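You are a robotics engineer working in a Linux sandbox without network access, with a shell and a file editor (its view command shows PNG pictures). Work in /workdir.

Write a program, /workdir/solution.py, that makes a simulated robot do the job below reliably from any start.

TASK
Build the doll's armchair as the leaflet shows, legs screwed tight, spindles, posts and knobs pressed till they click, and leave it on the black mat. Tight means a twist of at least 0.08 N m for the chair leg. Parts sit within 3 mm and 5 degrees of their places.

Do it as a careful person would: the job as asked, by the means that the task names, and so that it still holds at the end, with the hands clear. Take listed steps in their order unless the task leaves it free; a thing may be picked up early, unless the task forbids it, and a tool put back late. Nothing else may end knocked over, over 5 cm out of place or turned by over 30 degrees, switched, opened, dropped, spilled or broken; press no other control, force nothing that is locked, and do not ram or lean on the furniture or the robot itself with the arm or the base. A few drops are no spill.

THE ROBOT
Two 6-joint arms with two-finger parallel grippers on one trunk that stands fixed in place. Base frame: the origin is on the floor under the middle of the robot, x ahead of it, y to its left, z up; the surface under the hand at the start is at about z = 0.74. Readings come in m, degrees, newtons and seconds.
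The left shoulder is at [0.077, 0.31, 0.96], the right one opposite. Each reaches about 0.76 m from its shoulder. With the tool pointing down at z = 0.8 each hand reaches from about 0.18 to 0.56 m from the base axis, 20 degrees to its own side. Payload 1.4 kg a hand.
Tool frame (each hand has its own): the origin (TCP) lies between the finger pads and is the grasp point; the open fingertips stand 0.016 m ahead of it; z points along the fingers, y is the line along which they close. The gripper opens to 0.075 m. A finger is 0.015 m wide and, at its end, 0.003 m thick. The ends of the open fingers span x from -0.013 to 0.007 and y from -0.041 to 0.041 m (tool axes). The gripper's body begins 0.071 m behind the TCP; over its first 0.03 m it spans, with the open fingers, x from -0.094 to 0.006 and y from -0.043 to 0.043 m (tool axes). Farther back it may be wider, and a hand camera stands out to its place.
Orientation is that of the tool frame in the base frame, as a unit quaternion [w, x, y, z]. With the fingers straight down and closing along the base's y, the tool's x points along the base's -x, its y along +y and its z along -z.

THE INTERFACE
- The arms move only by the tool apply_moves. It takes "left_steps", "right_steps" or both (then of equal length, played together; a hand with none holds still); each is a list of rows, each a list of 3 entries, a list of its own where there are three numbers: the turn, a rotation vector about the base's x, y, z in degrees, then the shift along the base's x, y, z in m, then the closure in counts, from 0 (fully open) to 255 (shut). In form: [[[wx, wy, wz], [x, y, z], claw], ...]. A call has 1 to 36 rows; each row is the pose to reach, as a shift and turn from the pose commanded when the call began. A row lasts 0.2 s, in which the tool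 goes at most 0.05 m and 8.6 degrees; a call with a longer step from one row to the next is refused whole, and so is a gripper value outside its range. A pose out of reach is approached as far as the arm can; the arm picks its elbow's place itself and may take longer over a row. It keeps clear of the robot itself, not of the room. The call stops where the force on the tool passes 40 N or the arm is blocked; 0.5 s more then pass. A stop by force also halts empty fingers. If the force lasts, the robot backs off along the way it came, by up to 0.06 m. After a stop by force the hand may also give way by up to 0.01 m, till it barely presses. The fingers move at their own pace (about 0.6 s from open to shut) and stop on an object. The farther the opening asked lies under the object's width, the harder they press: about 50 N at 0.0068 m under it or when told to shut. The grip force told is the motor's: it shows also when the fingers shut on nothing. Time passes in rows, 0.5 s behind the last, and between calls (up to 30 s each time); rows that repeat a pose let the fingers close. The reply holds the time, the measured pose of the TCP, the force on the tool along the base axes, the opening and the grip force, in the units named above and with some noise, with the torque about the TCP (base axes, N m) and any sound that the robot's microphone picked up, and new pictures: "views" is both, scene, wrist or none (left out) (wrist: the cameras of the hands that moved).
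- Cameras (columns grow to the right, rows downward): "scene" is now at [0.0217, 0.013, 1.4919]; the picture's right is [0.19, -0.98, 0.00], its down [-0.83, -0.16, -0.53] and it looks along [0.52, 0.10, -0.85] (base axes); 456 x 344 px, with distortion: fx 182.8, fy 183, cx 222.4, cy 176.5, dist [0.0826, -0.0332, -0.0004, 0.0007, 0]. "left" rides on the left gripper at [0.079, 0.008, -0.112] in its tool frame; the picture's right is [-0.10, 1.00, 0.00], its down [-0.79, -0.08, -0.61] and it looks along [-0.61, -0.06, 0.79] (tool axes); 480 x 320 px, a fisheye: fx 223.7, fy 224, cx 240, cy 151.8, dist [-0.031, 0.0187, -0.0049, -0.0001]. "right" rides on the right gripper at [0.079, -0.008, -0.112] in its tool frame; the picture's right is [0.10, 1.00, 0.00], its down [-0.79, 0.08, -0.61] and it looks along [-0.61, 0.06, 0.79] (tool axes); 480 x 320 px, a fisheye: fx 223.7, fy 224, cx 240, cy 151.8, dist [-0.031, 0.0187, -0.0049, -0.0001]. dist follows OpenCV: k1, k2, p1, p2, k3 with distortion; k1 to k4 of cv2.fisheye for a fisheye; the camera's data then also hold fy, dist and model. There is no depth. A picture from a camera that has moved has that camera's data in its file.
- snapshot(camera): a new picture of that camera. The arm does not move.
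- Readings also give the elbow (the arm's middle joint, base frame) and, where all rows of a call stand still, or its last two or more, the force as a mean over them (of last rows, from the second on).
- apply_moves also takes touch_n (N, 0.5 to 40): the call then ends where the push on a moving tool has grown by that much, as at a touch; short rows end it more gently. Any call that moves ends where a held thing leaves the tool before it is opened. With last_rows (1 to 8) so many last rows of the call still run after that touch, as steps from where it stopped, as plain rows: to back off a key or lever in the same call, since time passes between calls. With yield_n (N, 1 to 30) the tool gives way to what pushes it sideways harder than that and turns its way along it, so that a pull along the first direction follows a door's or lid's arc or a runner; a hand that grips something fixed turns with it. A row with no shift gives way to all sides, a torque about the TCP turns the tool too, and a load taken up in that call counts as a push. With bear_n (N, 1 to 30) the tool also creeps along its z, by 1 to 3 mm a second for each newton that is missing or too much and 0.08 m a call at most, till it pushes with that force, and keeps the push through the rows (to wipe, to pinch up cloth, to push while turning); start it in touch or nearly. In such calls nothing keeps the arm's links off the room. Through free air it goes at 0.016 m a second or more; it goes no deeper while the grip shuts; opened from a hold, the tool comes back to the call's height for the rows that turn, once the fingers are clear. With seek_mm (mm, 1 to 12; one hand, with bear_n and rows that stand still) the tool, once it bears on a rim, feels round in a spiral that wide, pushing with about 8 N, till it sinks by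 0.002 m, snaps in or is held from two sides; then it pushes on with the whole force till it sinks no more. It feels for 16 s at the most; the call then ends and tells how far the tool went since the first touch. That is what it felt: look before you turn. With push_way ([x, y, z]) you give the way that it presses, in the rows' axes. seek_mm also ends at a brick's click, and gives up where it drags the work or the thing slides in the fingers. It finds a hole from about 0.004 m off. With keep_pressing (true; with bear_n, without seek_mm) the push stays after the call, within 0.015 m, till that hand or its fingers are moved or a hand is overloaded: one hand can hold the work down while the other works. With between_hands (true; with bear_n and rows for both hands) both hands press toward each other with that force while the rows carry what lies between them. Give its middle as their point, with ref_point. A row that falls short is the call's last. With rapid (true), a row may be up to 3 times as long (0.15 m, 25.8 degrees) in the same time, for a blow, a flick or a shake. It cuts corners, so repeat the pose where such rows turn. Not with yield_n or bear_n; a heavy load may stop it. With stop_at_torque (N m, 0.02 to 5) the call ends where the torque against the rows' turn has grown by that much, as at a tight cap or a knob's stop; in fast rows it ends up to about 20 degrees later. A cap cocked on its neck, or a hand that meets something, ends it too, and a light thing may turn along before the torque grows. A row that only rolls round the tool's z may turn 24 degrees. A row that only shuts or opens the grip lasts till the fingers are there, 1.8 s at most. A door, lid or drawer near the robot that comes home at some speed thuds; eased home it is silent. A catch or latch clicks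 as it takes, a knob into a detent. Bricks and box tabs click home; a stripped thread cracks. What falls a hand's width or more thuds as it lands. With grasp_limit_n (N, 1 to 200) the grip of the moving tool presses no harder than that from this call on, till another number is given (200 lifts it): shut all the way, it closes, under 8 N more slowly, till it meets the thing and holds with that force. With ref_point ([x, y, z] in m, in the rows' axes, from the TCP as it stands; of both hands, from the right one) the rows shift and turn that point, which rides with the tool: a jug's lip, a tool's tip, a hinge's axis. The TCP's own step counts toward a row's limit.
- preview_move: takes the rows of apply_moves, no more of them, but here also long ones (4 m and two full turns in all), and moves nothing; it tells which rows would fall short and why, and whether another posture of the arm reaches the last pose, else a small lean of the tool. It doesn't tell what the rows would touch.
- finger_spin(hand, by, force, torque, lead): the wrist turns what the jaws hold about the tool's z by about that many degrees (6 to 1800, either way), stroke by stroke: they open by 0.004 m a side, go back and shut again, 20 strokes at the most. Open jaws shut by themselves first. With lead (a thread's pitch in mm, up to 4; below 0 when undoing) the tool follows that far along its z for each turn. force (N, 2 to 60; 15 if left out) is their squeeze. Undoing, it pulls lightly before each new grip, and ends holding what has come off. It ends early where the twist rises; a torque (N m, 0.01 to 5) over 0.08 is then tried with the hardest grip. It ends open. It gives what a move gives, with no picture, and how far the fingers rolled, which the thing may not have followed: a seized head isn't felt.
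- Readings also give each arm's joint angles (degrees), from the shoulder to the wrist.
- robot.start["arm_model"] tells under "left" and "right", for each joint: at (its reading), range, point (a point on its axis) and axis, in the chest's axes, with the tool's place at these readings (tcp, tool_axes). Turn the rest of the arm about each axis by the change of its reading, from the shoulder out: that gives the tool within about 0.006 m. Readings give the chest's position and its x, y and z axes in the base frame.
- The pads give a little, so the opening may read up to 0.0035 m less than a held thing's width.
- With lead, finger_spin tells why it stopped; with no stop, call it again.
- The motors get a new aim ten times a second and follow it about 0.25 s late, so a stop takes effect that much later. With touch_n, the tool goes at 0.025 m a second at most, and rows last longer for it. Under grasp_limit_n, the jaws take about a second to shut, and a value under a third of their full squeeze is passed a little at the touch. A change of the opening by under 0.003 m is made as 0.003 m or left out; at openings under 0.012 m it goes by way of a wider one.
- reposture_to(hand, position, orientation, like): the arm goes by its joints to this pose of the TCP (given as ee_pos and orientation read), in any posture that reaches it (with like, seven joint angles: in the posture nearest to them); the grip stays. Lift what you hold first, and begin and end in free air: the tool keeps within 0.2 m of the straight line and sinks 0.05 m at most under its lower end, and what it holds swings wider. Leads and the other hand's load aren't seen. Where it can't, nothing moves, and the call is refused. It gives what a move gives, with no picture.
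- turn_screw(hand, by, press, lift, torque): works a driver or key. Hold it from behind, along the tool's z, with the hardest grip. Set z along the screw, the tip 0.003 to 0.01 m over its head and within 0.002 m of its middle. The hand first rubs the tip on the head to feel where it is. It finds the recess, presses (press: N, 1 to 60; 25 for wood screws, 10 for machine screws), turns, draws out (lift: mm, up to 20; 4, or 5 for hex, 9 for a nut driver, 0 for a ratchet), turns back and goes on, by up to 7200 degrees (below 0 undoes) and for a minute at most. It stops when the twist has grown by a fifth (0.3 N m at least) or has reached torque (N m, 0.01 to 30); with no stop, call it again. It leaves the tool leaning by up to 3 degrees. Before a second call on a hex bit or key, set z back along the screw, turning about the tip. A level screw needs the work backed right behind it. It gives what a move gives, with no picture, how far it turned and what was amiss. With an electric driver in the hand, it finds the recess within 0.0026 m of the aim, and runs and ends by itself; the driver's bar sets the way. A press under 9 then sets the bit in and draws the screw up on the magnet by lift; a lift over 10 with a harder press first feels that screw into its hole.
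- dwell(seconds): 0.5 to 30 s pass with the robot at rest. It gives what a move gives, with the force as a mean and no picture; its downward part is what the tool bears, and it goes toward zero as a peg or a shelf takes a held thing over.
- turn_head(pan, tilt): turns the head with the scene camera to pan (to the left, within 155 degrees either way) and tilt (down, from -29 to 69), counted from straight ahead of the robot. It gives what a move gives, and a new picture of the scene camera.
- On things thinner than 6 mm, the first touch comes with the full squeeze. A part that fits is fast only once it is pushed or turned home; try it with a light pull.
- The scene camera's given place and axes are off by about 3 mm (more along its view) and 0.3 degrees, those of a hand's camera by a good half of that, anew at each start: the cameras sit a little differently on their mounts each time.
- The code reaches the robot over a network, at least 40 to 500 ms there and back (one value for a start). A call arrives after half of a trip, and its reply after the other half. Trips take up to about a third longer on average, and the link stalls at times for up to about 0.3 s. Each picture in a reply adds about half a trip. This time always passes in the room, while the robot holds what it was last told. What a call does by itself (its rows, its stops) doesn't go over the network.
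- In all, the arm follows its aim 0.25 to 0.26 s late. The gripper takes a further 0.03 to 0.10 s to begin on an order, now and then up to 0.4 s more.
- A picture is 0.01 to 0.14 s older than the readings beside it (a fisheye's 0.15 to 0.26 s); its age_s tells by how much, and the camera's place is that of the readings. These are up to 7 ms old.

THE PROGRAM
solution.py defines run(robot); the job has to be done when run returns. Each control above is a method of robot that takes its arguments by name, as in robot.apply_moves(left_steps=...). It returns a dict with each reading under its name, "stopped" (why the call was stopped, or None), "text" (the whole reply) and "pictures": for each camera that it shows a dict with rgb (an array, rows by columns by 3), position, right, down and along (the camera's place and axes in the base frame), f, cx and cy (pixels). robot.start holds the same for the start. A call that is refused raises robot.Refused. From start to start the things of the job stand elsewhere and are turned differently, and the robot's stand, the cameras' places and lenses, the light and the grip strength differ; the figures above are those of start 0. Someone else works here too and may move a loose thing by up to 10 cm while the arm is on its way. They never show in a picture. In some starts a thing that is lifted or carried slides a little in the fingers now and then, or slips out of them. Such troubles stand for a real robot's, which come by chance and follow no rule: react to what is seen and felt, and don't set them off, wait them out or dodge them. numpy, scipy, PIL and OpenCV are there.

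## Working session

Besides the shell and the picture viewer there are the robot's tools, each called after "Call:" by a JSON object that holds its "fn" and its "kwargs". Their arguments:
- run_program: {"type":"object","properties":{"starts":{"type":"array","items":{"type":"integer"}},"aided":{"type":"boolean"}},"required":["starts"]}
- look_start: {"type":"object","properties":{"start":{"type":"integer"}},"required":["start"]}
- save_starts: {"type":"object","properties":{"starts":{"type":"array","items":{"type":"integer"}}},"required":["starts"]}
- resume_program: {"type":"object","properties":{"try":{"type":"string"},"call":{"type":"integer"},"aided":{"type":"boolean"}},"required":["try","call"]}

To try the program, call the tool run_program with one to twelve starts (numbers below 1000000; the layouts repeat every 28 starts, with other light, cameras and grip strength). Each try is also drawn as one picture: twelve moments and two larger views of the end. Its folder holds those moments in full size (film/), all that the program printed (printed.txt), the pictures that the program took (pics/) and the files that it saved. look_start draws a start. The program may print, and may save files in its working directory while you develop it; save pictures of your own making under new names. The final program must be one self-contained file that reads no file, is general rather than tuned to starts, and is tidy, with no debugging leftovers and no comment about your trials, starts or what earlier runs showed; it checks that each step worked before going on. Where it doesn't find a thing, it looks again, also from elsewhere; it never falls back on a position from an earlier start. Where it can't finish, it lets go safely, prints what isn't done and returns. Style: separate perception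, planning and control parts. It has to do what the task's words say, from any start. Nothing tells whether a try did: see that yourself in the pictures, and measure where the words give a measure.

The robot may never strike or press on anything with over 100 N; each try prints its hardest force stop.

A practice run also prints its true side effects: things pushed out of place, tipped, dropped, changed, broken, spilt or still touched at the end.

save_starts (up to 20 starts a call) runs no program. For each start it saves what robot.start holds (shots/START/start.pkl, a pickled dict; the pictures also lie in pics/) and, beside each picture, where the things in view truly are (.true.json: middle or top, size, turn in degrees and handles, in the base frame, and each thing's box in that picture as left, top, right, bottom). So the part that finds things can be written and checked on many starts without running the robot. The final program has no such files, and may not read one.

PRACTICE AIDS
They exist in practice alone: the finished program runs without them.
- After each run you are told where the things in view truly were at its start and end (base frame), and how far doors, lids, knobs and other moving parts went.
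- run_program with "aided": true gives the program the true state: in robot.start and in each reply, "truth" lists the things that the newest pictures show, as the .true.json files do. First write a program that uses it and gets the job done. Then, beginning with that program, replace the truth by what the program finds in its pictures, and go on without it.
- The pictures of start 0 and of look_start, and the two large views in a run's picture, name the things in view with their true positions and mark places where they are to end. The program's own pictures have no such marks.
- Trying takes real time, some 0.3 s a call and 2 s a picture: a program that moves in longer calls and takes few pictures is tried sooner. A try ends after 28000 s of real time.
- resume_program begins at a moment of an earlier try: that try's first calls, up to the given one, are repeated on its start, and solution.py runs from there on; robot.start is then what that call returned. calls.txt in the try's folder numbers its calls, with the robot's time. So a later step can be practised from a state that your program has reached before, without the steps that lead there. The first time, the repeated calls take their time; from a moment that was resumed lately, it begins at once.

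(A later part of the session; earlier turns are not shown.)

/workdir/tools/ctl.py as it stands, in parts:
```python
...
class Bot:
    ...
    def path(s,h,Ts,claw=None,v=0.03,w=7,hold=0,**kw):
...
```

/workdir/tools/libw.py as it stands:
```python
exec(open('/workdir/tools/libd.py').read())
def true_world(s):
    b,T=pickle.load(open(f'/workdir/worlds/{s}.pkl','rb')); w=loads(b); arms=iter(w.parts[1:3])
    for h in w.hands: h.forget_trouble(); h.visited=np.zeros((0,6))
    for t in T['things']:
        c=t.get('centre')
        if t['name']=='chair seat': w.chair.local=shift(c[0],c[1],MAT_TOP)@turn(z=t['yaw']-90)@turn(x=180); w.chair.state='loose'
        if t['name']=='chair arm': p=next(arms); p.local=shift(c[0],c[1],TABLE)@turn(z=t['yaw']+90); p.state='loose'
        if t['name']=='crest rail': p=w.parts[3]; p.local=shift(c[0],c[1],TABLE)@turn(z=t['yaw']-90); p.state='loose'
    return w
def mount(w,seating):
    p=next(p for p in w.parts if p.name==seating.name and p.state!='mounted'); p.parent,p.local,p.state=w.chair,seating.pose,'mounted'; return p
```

View /workdir/runs/024_start185/film.png

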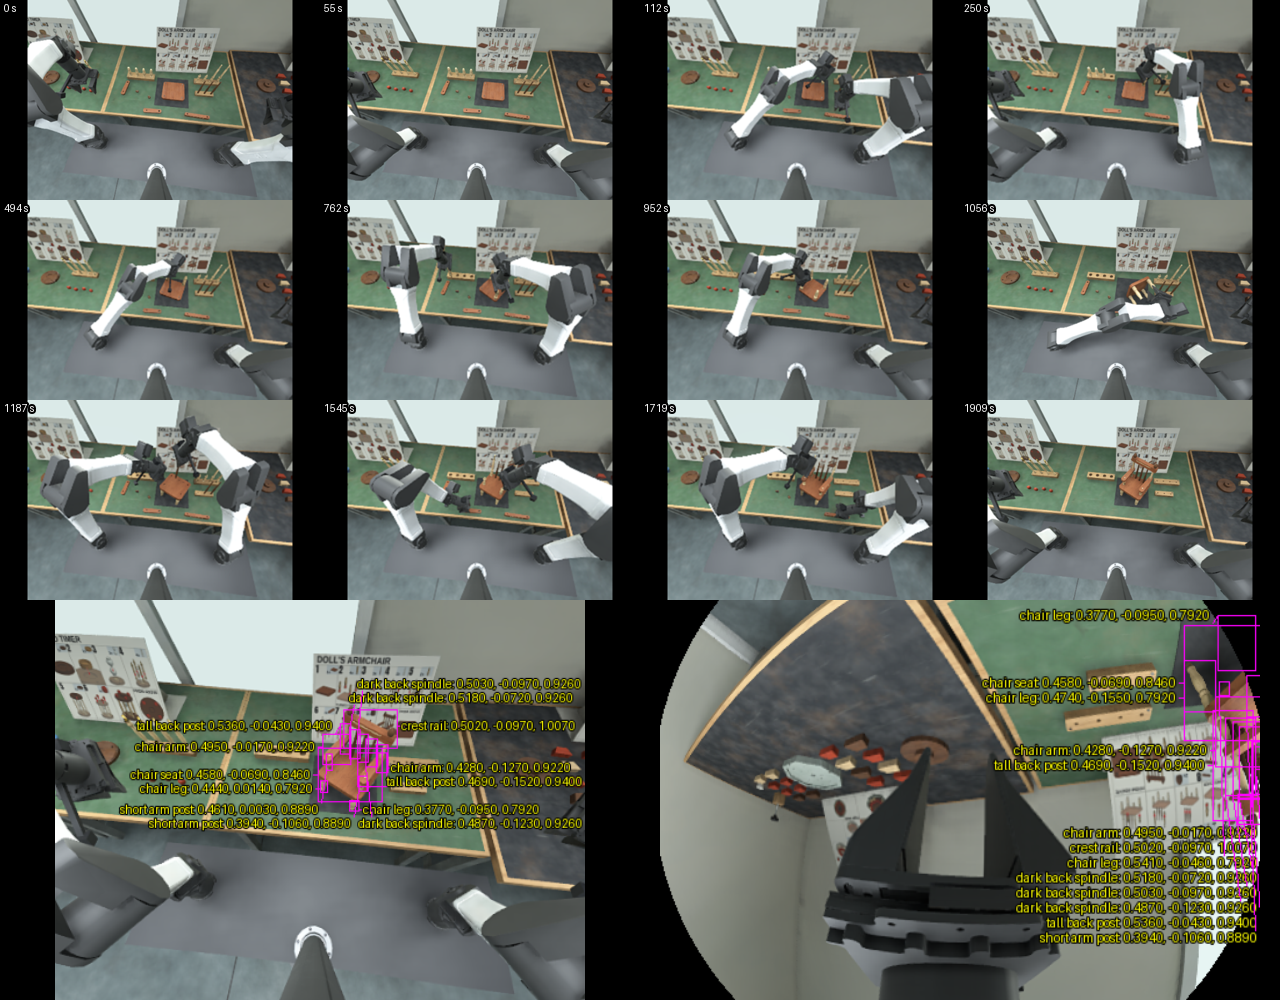

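View /workdir/runs/024_start180/film.png

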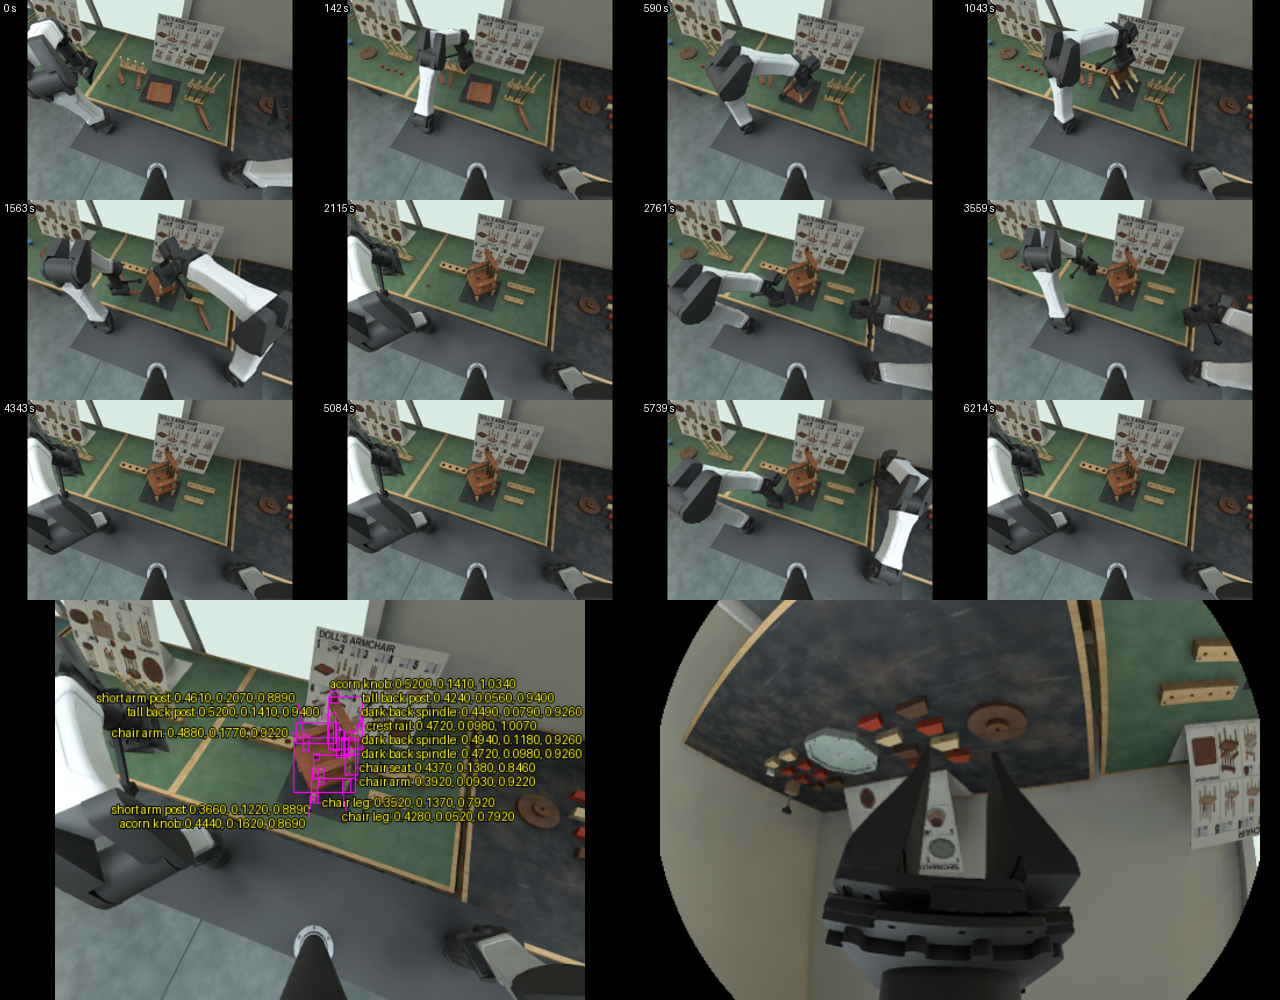

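```bash
cd /workdir; cp solution.py bak/solution_run24.py; ls runs/024_start180 | head; ls runs/024_start180/pics | wc -l; head -5 runs/024_start180/calls.txt; cat tools/replay.py | head -80
```

```text
calls.txt
film
film.png
pics
printed.txt
solution.py
2118
1 2.6 s apply_moves
2 5.7 s apply_moves
3 6.0 s snapshot
4 6.9 s snapshot
5 9.4 s apply_moves
exec(open('/workdir/tools/libw.py').read())
import glob,json,os
def picture(f):
    p=json.load(open(f[:-4]+'.json')); p['rgb']=cv2.imread(f)[...,::-1]; return p
def pics_of(run): return {int(os.path.basename(f).split('_')[0]):f for f in glob.glob(f'/workdir/runs/{run}/pics/*.png')}
class Replay:
    def __init__(s,run,layout):
        s.files=pics_of(run); start=pickle.load(open(f'/workdir/shots/{layout}/start.pkl','rb')); s.w=World(start); s.mount={h.side:h.camera.local for h in s.w.hands}
    def load(s,n,width=None):
        f=s.files[n]; name=f.split('_')[-1][:-4]; p=picture(f)
        if name!='scene':
            h=s.w.hands[name=='right']; T=View.reported(p)@inverse(s.mount[name])
            h.read({name+'_wrist_force':[0,0,0],name+'_ft_torque':[0,0,0],name+'_ee_pos':origin(T),name+'_orientation':np.roll(Rotation.from_matrix(T[:3,:3]).as_quat(),1),name+'_gripper_width':h.width if width is None else width})
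        return {name:p}
```

```bash
cd /workdir; ls runs/024_start185/pics/*.png | tail -12; ls runs/024_start185/film; grep -n "" runs/024_start180/calls.txt | sed -n 770,860p | awk '{printf "%s ", $0; if (NR%4==0) print ""}'; cat runs/024_start180/printed.txt | head -5
```

```text
runs/024_start185/pics/808_left.png
runs/024_start185/pics/815_left.png
runs/024_start185/pics/816_right.png
runs/024_start185/pics/818_left.png
runs/024_start185/pics/819_right.png
runs/024_start185/pics/835_left.png
runs/024_start185/pics/837_left.png
runs/024_start185/pics/842_left.png
runs/024_start185/pics/843_right.png
runs/024_start185/pics/845_left.png
runs/024_start185/pics/846_right.png
runs/024_start185/pics/862_scene.png
00_0s.png
01_55s.png
02_112s.png
03_250s.png
04_494s.png
05_762s.png
06_952s.png
07_1056s.png
08_1187s.png
09_1545s.png
10_1719s.png
11_1909s.png
770:770 1859.5 s apply_moves 771:771 1860.8 s apply_moves 772:772 1863.7 s apply_moves 773:773 1866.0 s apply_moves 
774:774 1874.5 s apply_moves 775:775 1874.9 s snapshot 776:776 1876.5 s apply_moves 777:777 1877.7 s apply_moves 
778:778 1880.2 s apply_moves 779:779 1882.0 s apply_moves 780:780 1883.8 s apply_moves 781:781 1887.2 s apply_moves 
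782:782 1889.6 s apply_moves 783:783 1889.9 s snapshot 784:784 1907.4 s apply_moves 785:785 1911.6 s apply_moves 
786:786 1912.9 s apply_moves 787:787 1913.3 s snapshot 788:788 1915.7 s apply_moves 789:789 1916.0 s snapshot 
790:790 1918.7 s apply_moves 791:791 1920.6 s apply_moves 792:792 1923.1 s apply_moves 793:793 1942.0 s apply_moves 
794:794 1942.3 s snapshot 795:795 1943.8 s apply_moves 796:796 1946.6 s apply_moves 797:797 1948.7 s apply_moves 
798:798 1950.6 s apply_moves 799:799 1954.1 s apply_moves 800:800 1958.3 s apply_moves 801:801 1958.7 s snapshot 
802:802 1964.8 s apply_moves 803:803 1966.2 s apply_moves 804:804 1966.5 s snapshot 805:805 1969.2 s apply_moves 
806:806 1969.6 s snapshot 807:807 1972.7 s apply_moves 808:808 1974.3 s apply_moves 809:809 1976.8 s apply_moves 
810:810 1983.1 s apply_moves 811:811 1988.2 s apply_moves 812:812 1988.7 s snapshot 813:813 1996.2 s apply_moves 
814:814 1996.5 s snapshot 815:815 1998.1 s apply_moves 816:816 1999.3 s apply_moves 817:817 2000.7 s apply_moves 
818:818 2003.4 s apply_moves 819:819 2011.5 s apply_moves 820:820 2013.4 s apply_moves 821:821 2015.9 s apply_moves 
822:822 2016.3 s snapshot 823:823 2020.0 s apply_moves 824:824 2028.2 s apply_moves 825:825 2030.1 s apply_moves 
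826:826 2032.6 s apply_moves 827:827 2033.0 s snapshot 828:828 2034.6 s apply_moves 829:829 2035.8 s apply_moves 
830:830 2038.3 s apply_moves 831:831 2046.4 s apply_moves 832:832 2048.9 s apply_moves 833:833 2051.5 s apply_moves 
834:834 2051.9 s snapshot 835:835 2053.5 s apply_moves 836:836 2054.7 s apply_moves 837:837 2056.0 s apply_moves 
838:838 2058.9 s apply_moves 839:839 2066.9 s apply_moves 840:840 2069.2 s apply_moves 841:841 2072.5 s apply_moves 
842:842 2080.0 s apply_moves 843:843 2087.5 s apply_moves 844:844 2095.0 s apply_moves 845:845 2097.1 s apply_moves 
846:846 2097.4 s snapshot 847:847 2099.0 s apply_moves 848:848 2102.1 s apply_moves 849:849 2102.4 s snapshot 
850:850 2104.2 s apply_moves 851:851 2105.5 s apply_moves 852:852 2109.1 s apply_moves 853:853 2109.5 s snapshot 
854:854 2114.4 s apply_moves 855:855 2114.8 s snapshot 856:856 2120.6 s apply_moves 857:857 2121.0 s snapshot 
858:858 2127.9 s apply_moves 859:859 2128.4 s snapshot 860:860 2131.9 s apply_moves Trouble: the knob is not where it should be
Trouble: the knob is not found
Trouble: the knob is not found
Trouble: the knob is not found
Trouble: the knob is not found
```

```bash
cd /workdir; export OMP_NUM_THREADS=1; cat > tools/sheet2.py <<'E'
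import sys,glob,os,cv2,numpy as np
run,a,b=sys.argv[1],int(sys.argv[2]),int(sys.argv[3]); cols=int(sys.argv[4]) if len(sys.argv)>4 else 4
fs=sorted((int(os.path.basename(f).split('_')[0]),f) for f in glob.glob(f'/workdir/runs/{run}/pics/*.png'))
ims=[]
for n,f in fs:
    if a<=n<=b:
        im=cv2.resize(cv2.imread(f),(480,320)); cv2.putText(im,os.path.basename(f)[:-4],(5,20),0,0.6,(0,255,255),2); ims.append(im)
while len(ims)%cols: ims.append(np.zeros_like(ims[0]))
cv2.imwrite('/workdir/view/a.png',np.vstack([np.hstack(ims[i:i+cols]) for i in range(0,len(ims),cols)]))
print(len(ims))
E
ls runs/024_start180/pics/*.png | xargs -n1 basename | sort -n | awk -F_ '$1>830 && $1<940' | tr '\n' ' '; python3 - <<'E'
import cv2
im=cv2.imread('/workdir/runs/024_start185/pics/862_scene.png'); print(im.shape)
c=cv2.resize(im[60:200,200:330],None,fx=6,fy=6,interpolation=cv2.INTER_CUBIC)
d=cv2.resize(cv2.imread('/workdir/runs/024_start185/pics/846_right.png'),(1260,840))
import numpy as np
cv2.imwrite('/workdir/view/b.png',np.hstack([c,d]))
E
```

```text
835_left.png 843_left.png 847_left.png 849_left.png 855_left.png 862_left.png 865_left.png 867_left.png 873_left.png 875_left.png 883_left.png 888_left.png 896_left.png 908_left.png 911_left.png 915_left.png 917_scene.png 919_right.png 921_left.png 923_left.png 925_right.png 927_right.png 929_left.png 931_right.png 933_left.png 935_right.png 937_left.png 939_left.png (344, 456, 3)
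```

View /workdir/view/b.png

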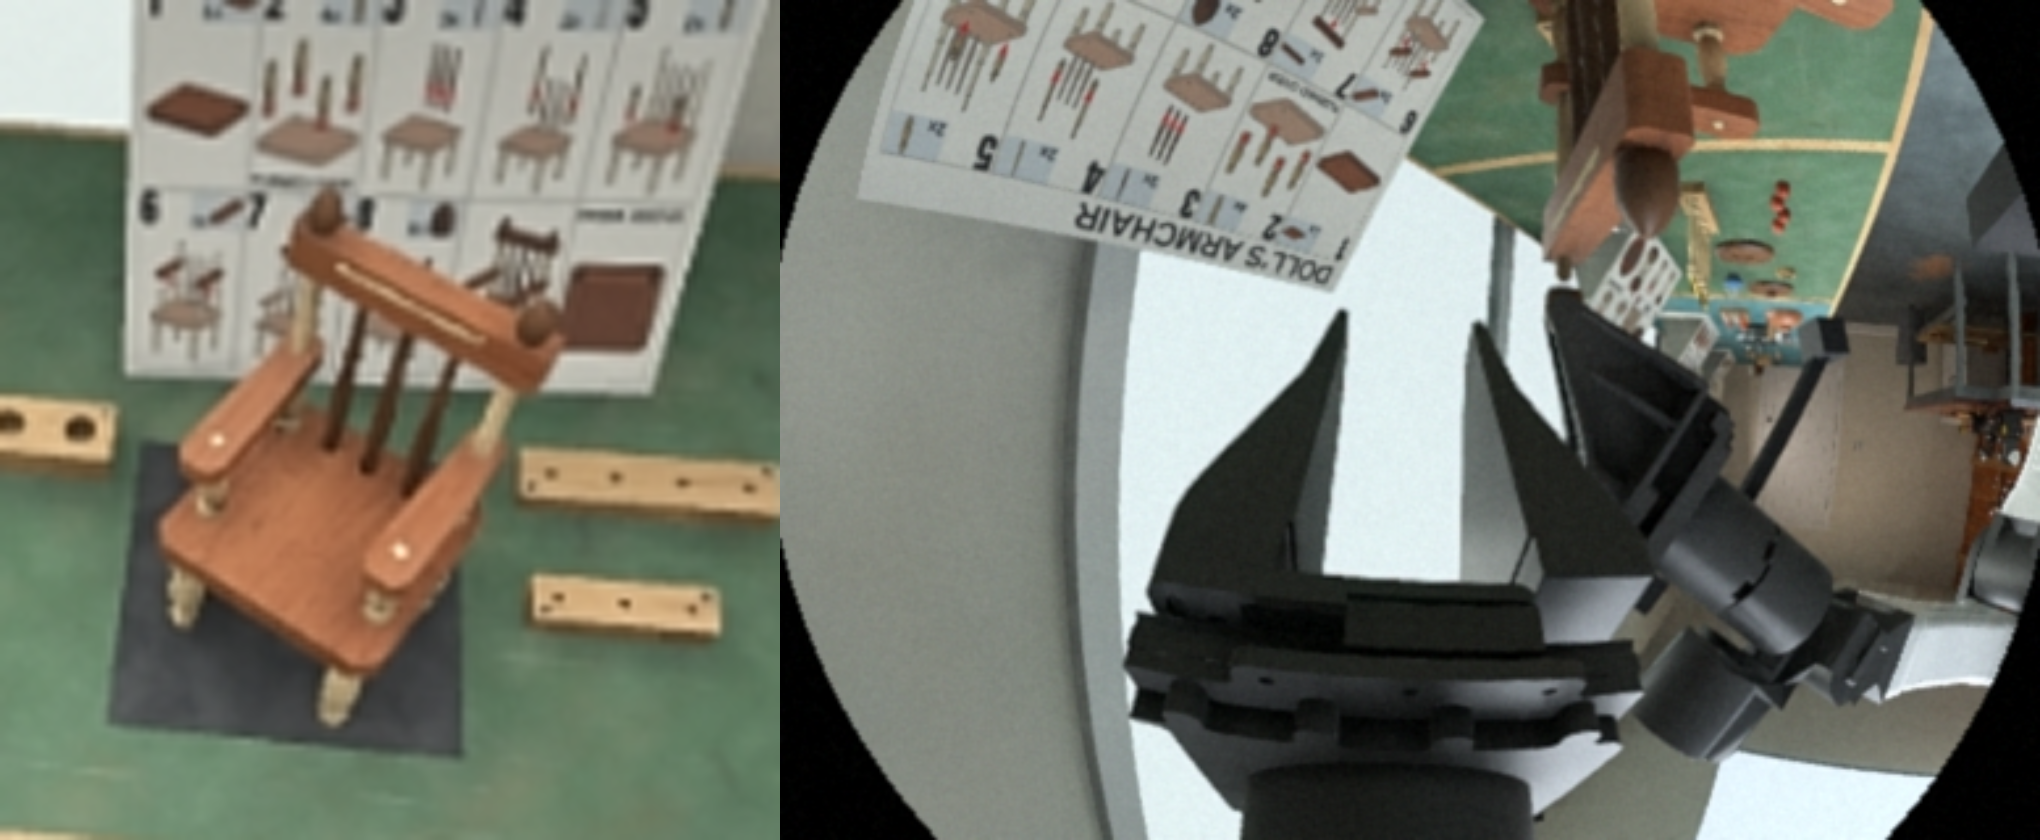

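```bash
cd /workdir; export OMP_NUM_THREADS=1; python3 tools/sheet2.py 024_start180 862 923 4; ls runs/024_start180/pics/ | sort -n | awk -F_ '$1>860 && $1<925' | tr '\n' ' '; awk '{printf "%s; ", $0}' <(sed -n 858,905p runs/024_start180/calls.txt)
```

```text
16
862_left.json 862_left.png 865_left.json 865_left.png 867_left.json 867_left.png 873_left.json 873_left.png 875_left.json 875_left.png 883_left.json 883_left.png 888_left.json 888_left.png 896_left.json 896_left.png 908_left.json 908_left.png 911_left.json 911_left.png 915_left.json 915_left.png 917_scene.json 917_scene.png 919_right.json 919_right.png 921_left.json 921_left.png 923_left.json 923_left.png 858 2127.9 s apply_moves; 859 2128.4 s snapshot; 860 2131.9 s apply_moves; 861 2132.3 s snapshot; 862 2137.7 s apply_moves; 863 2138.1 s snapshot; 864 2140.6 s apply_moves; 865 2141.0 s snapshot; 866 2144.5 s apply_moves; 867 2144.9 s snapshot; 868 2149.1 s apply_moves; 869 2149.5 s snapshot; 870 2155.9 s apply_moves; 871 2156.3 s snapshot; 872 2160.3 s apply_moves; 873 2160.7 s snapshot; 874 2166.6 s apply_moves; 875 2166.9 s snapshot; 876 2171.2 s apply_moves; 877 2171.5 s snapshot; 878 2175.3 s apply_moves; 879 2175.7 s snapshot; 880 2178.9 s apply_moves; 881 2179.3 s snapshot; 882 2183.9 s apply_moves; 883 2184.2 s snapshot; 884 2188.8 s apply_moves; 885 2189.2 s snapshot; 886 2194.2 s apply_moves; 887 2194.5 s snapshot; 888 2198.2 s apply_moves; 889 2198.6 s snapshot; 890 2202.3 s apply_moves; 891 2202.7 s snapshot; 892 2206.9 s apply_moves; 893 2207.2 s snapshot; 894 2211.9 s apply_moves; 895 2212.3 s snapshot; 896 2216.1 s apply_moves; 897 2216.5 s snapshot; 898 2220.1 s apply_moves; 899 2220.5 s snapshot; 900 2226.2 s apply_moves; 901 2226.6 s snapshot; 902 2229.8 s apply_moves; 903 2230.2 s snapshot;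 904 2234.6 s apply_moves; 905 2235.0 s snapshot; 
```

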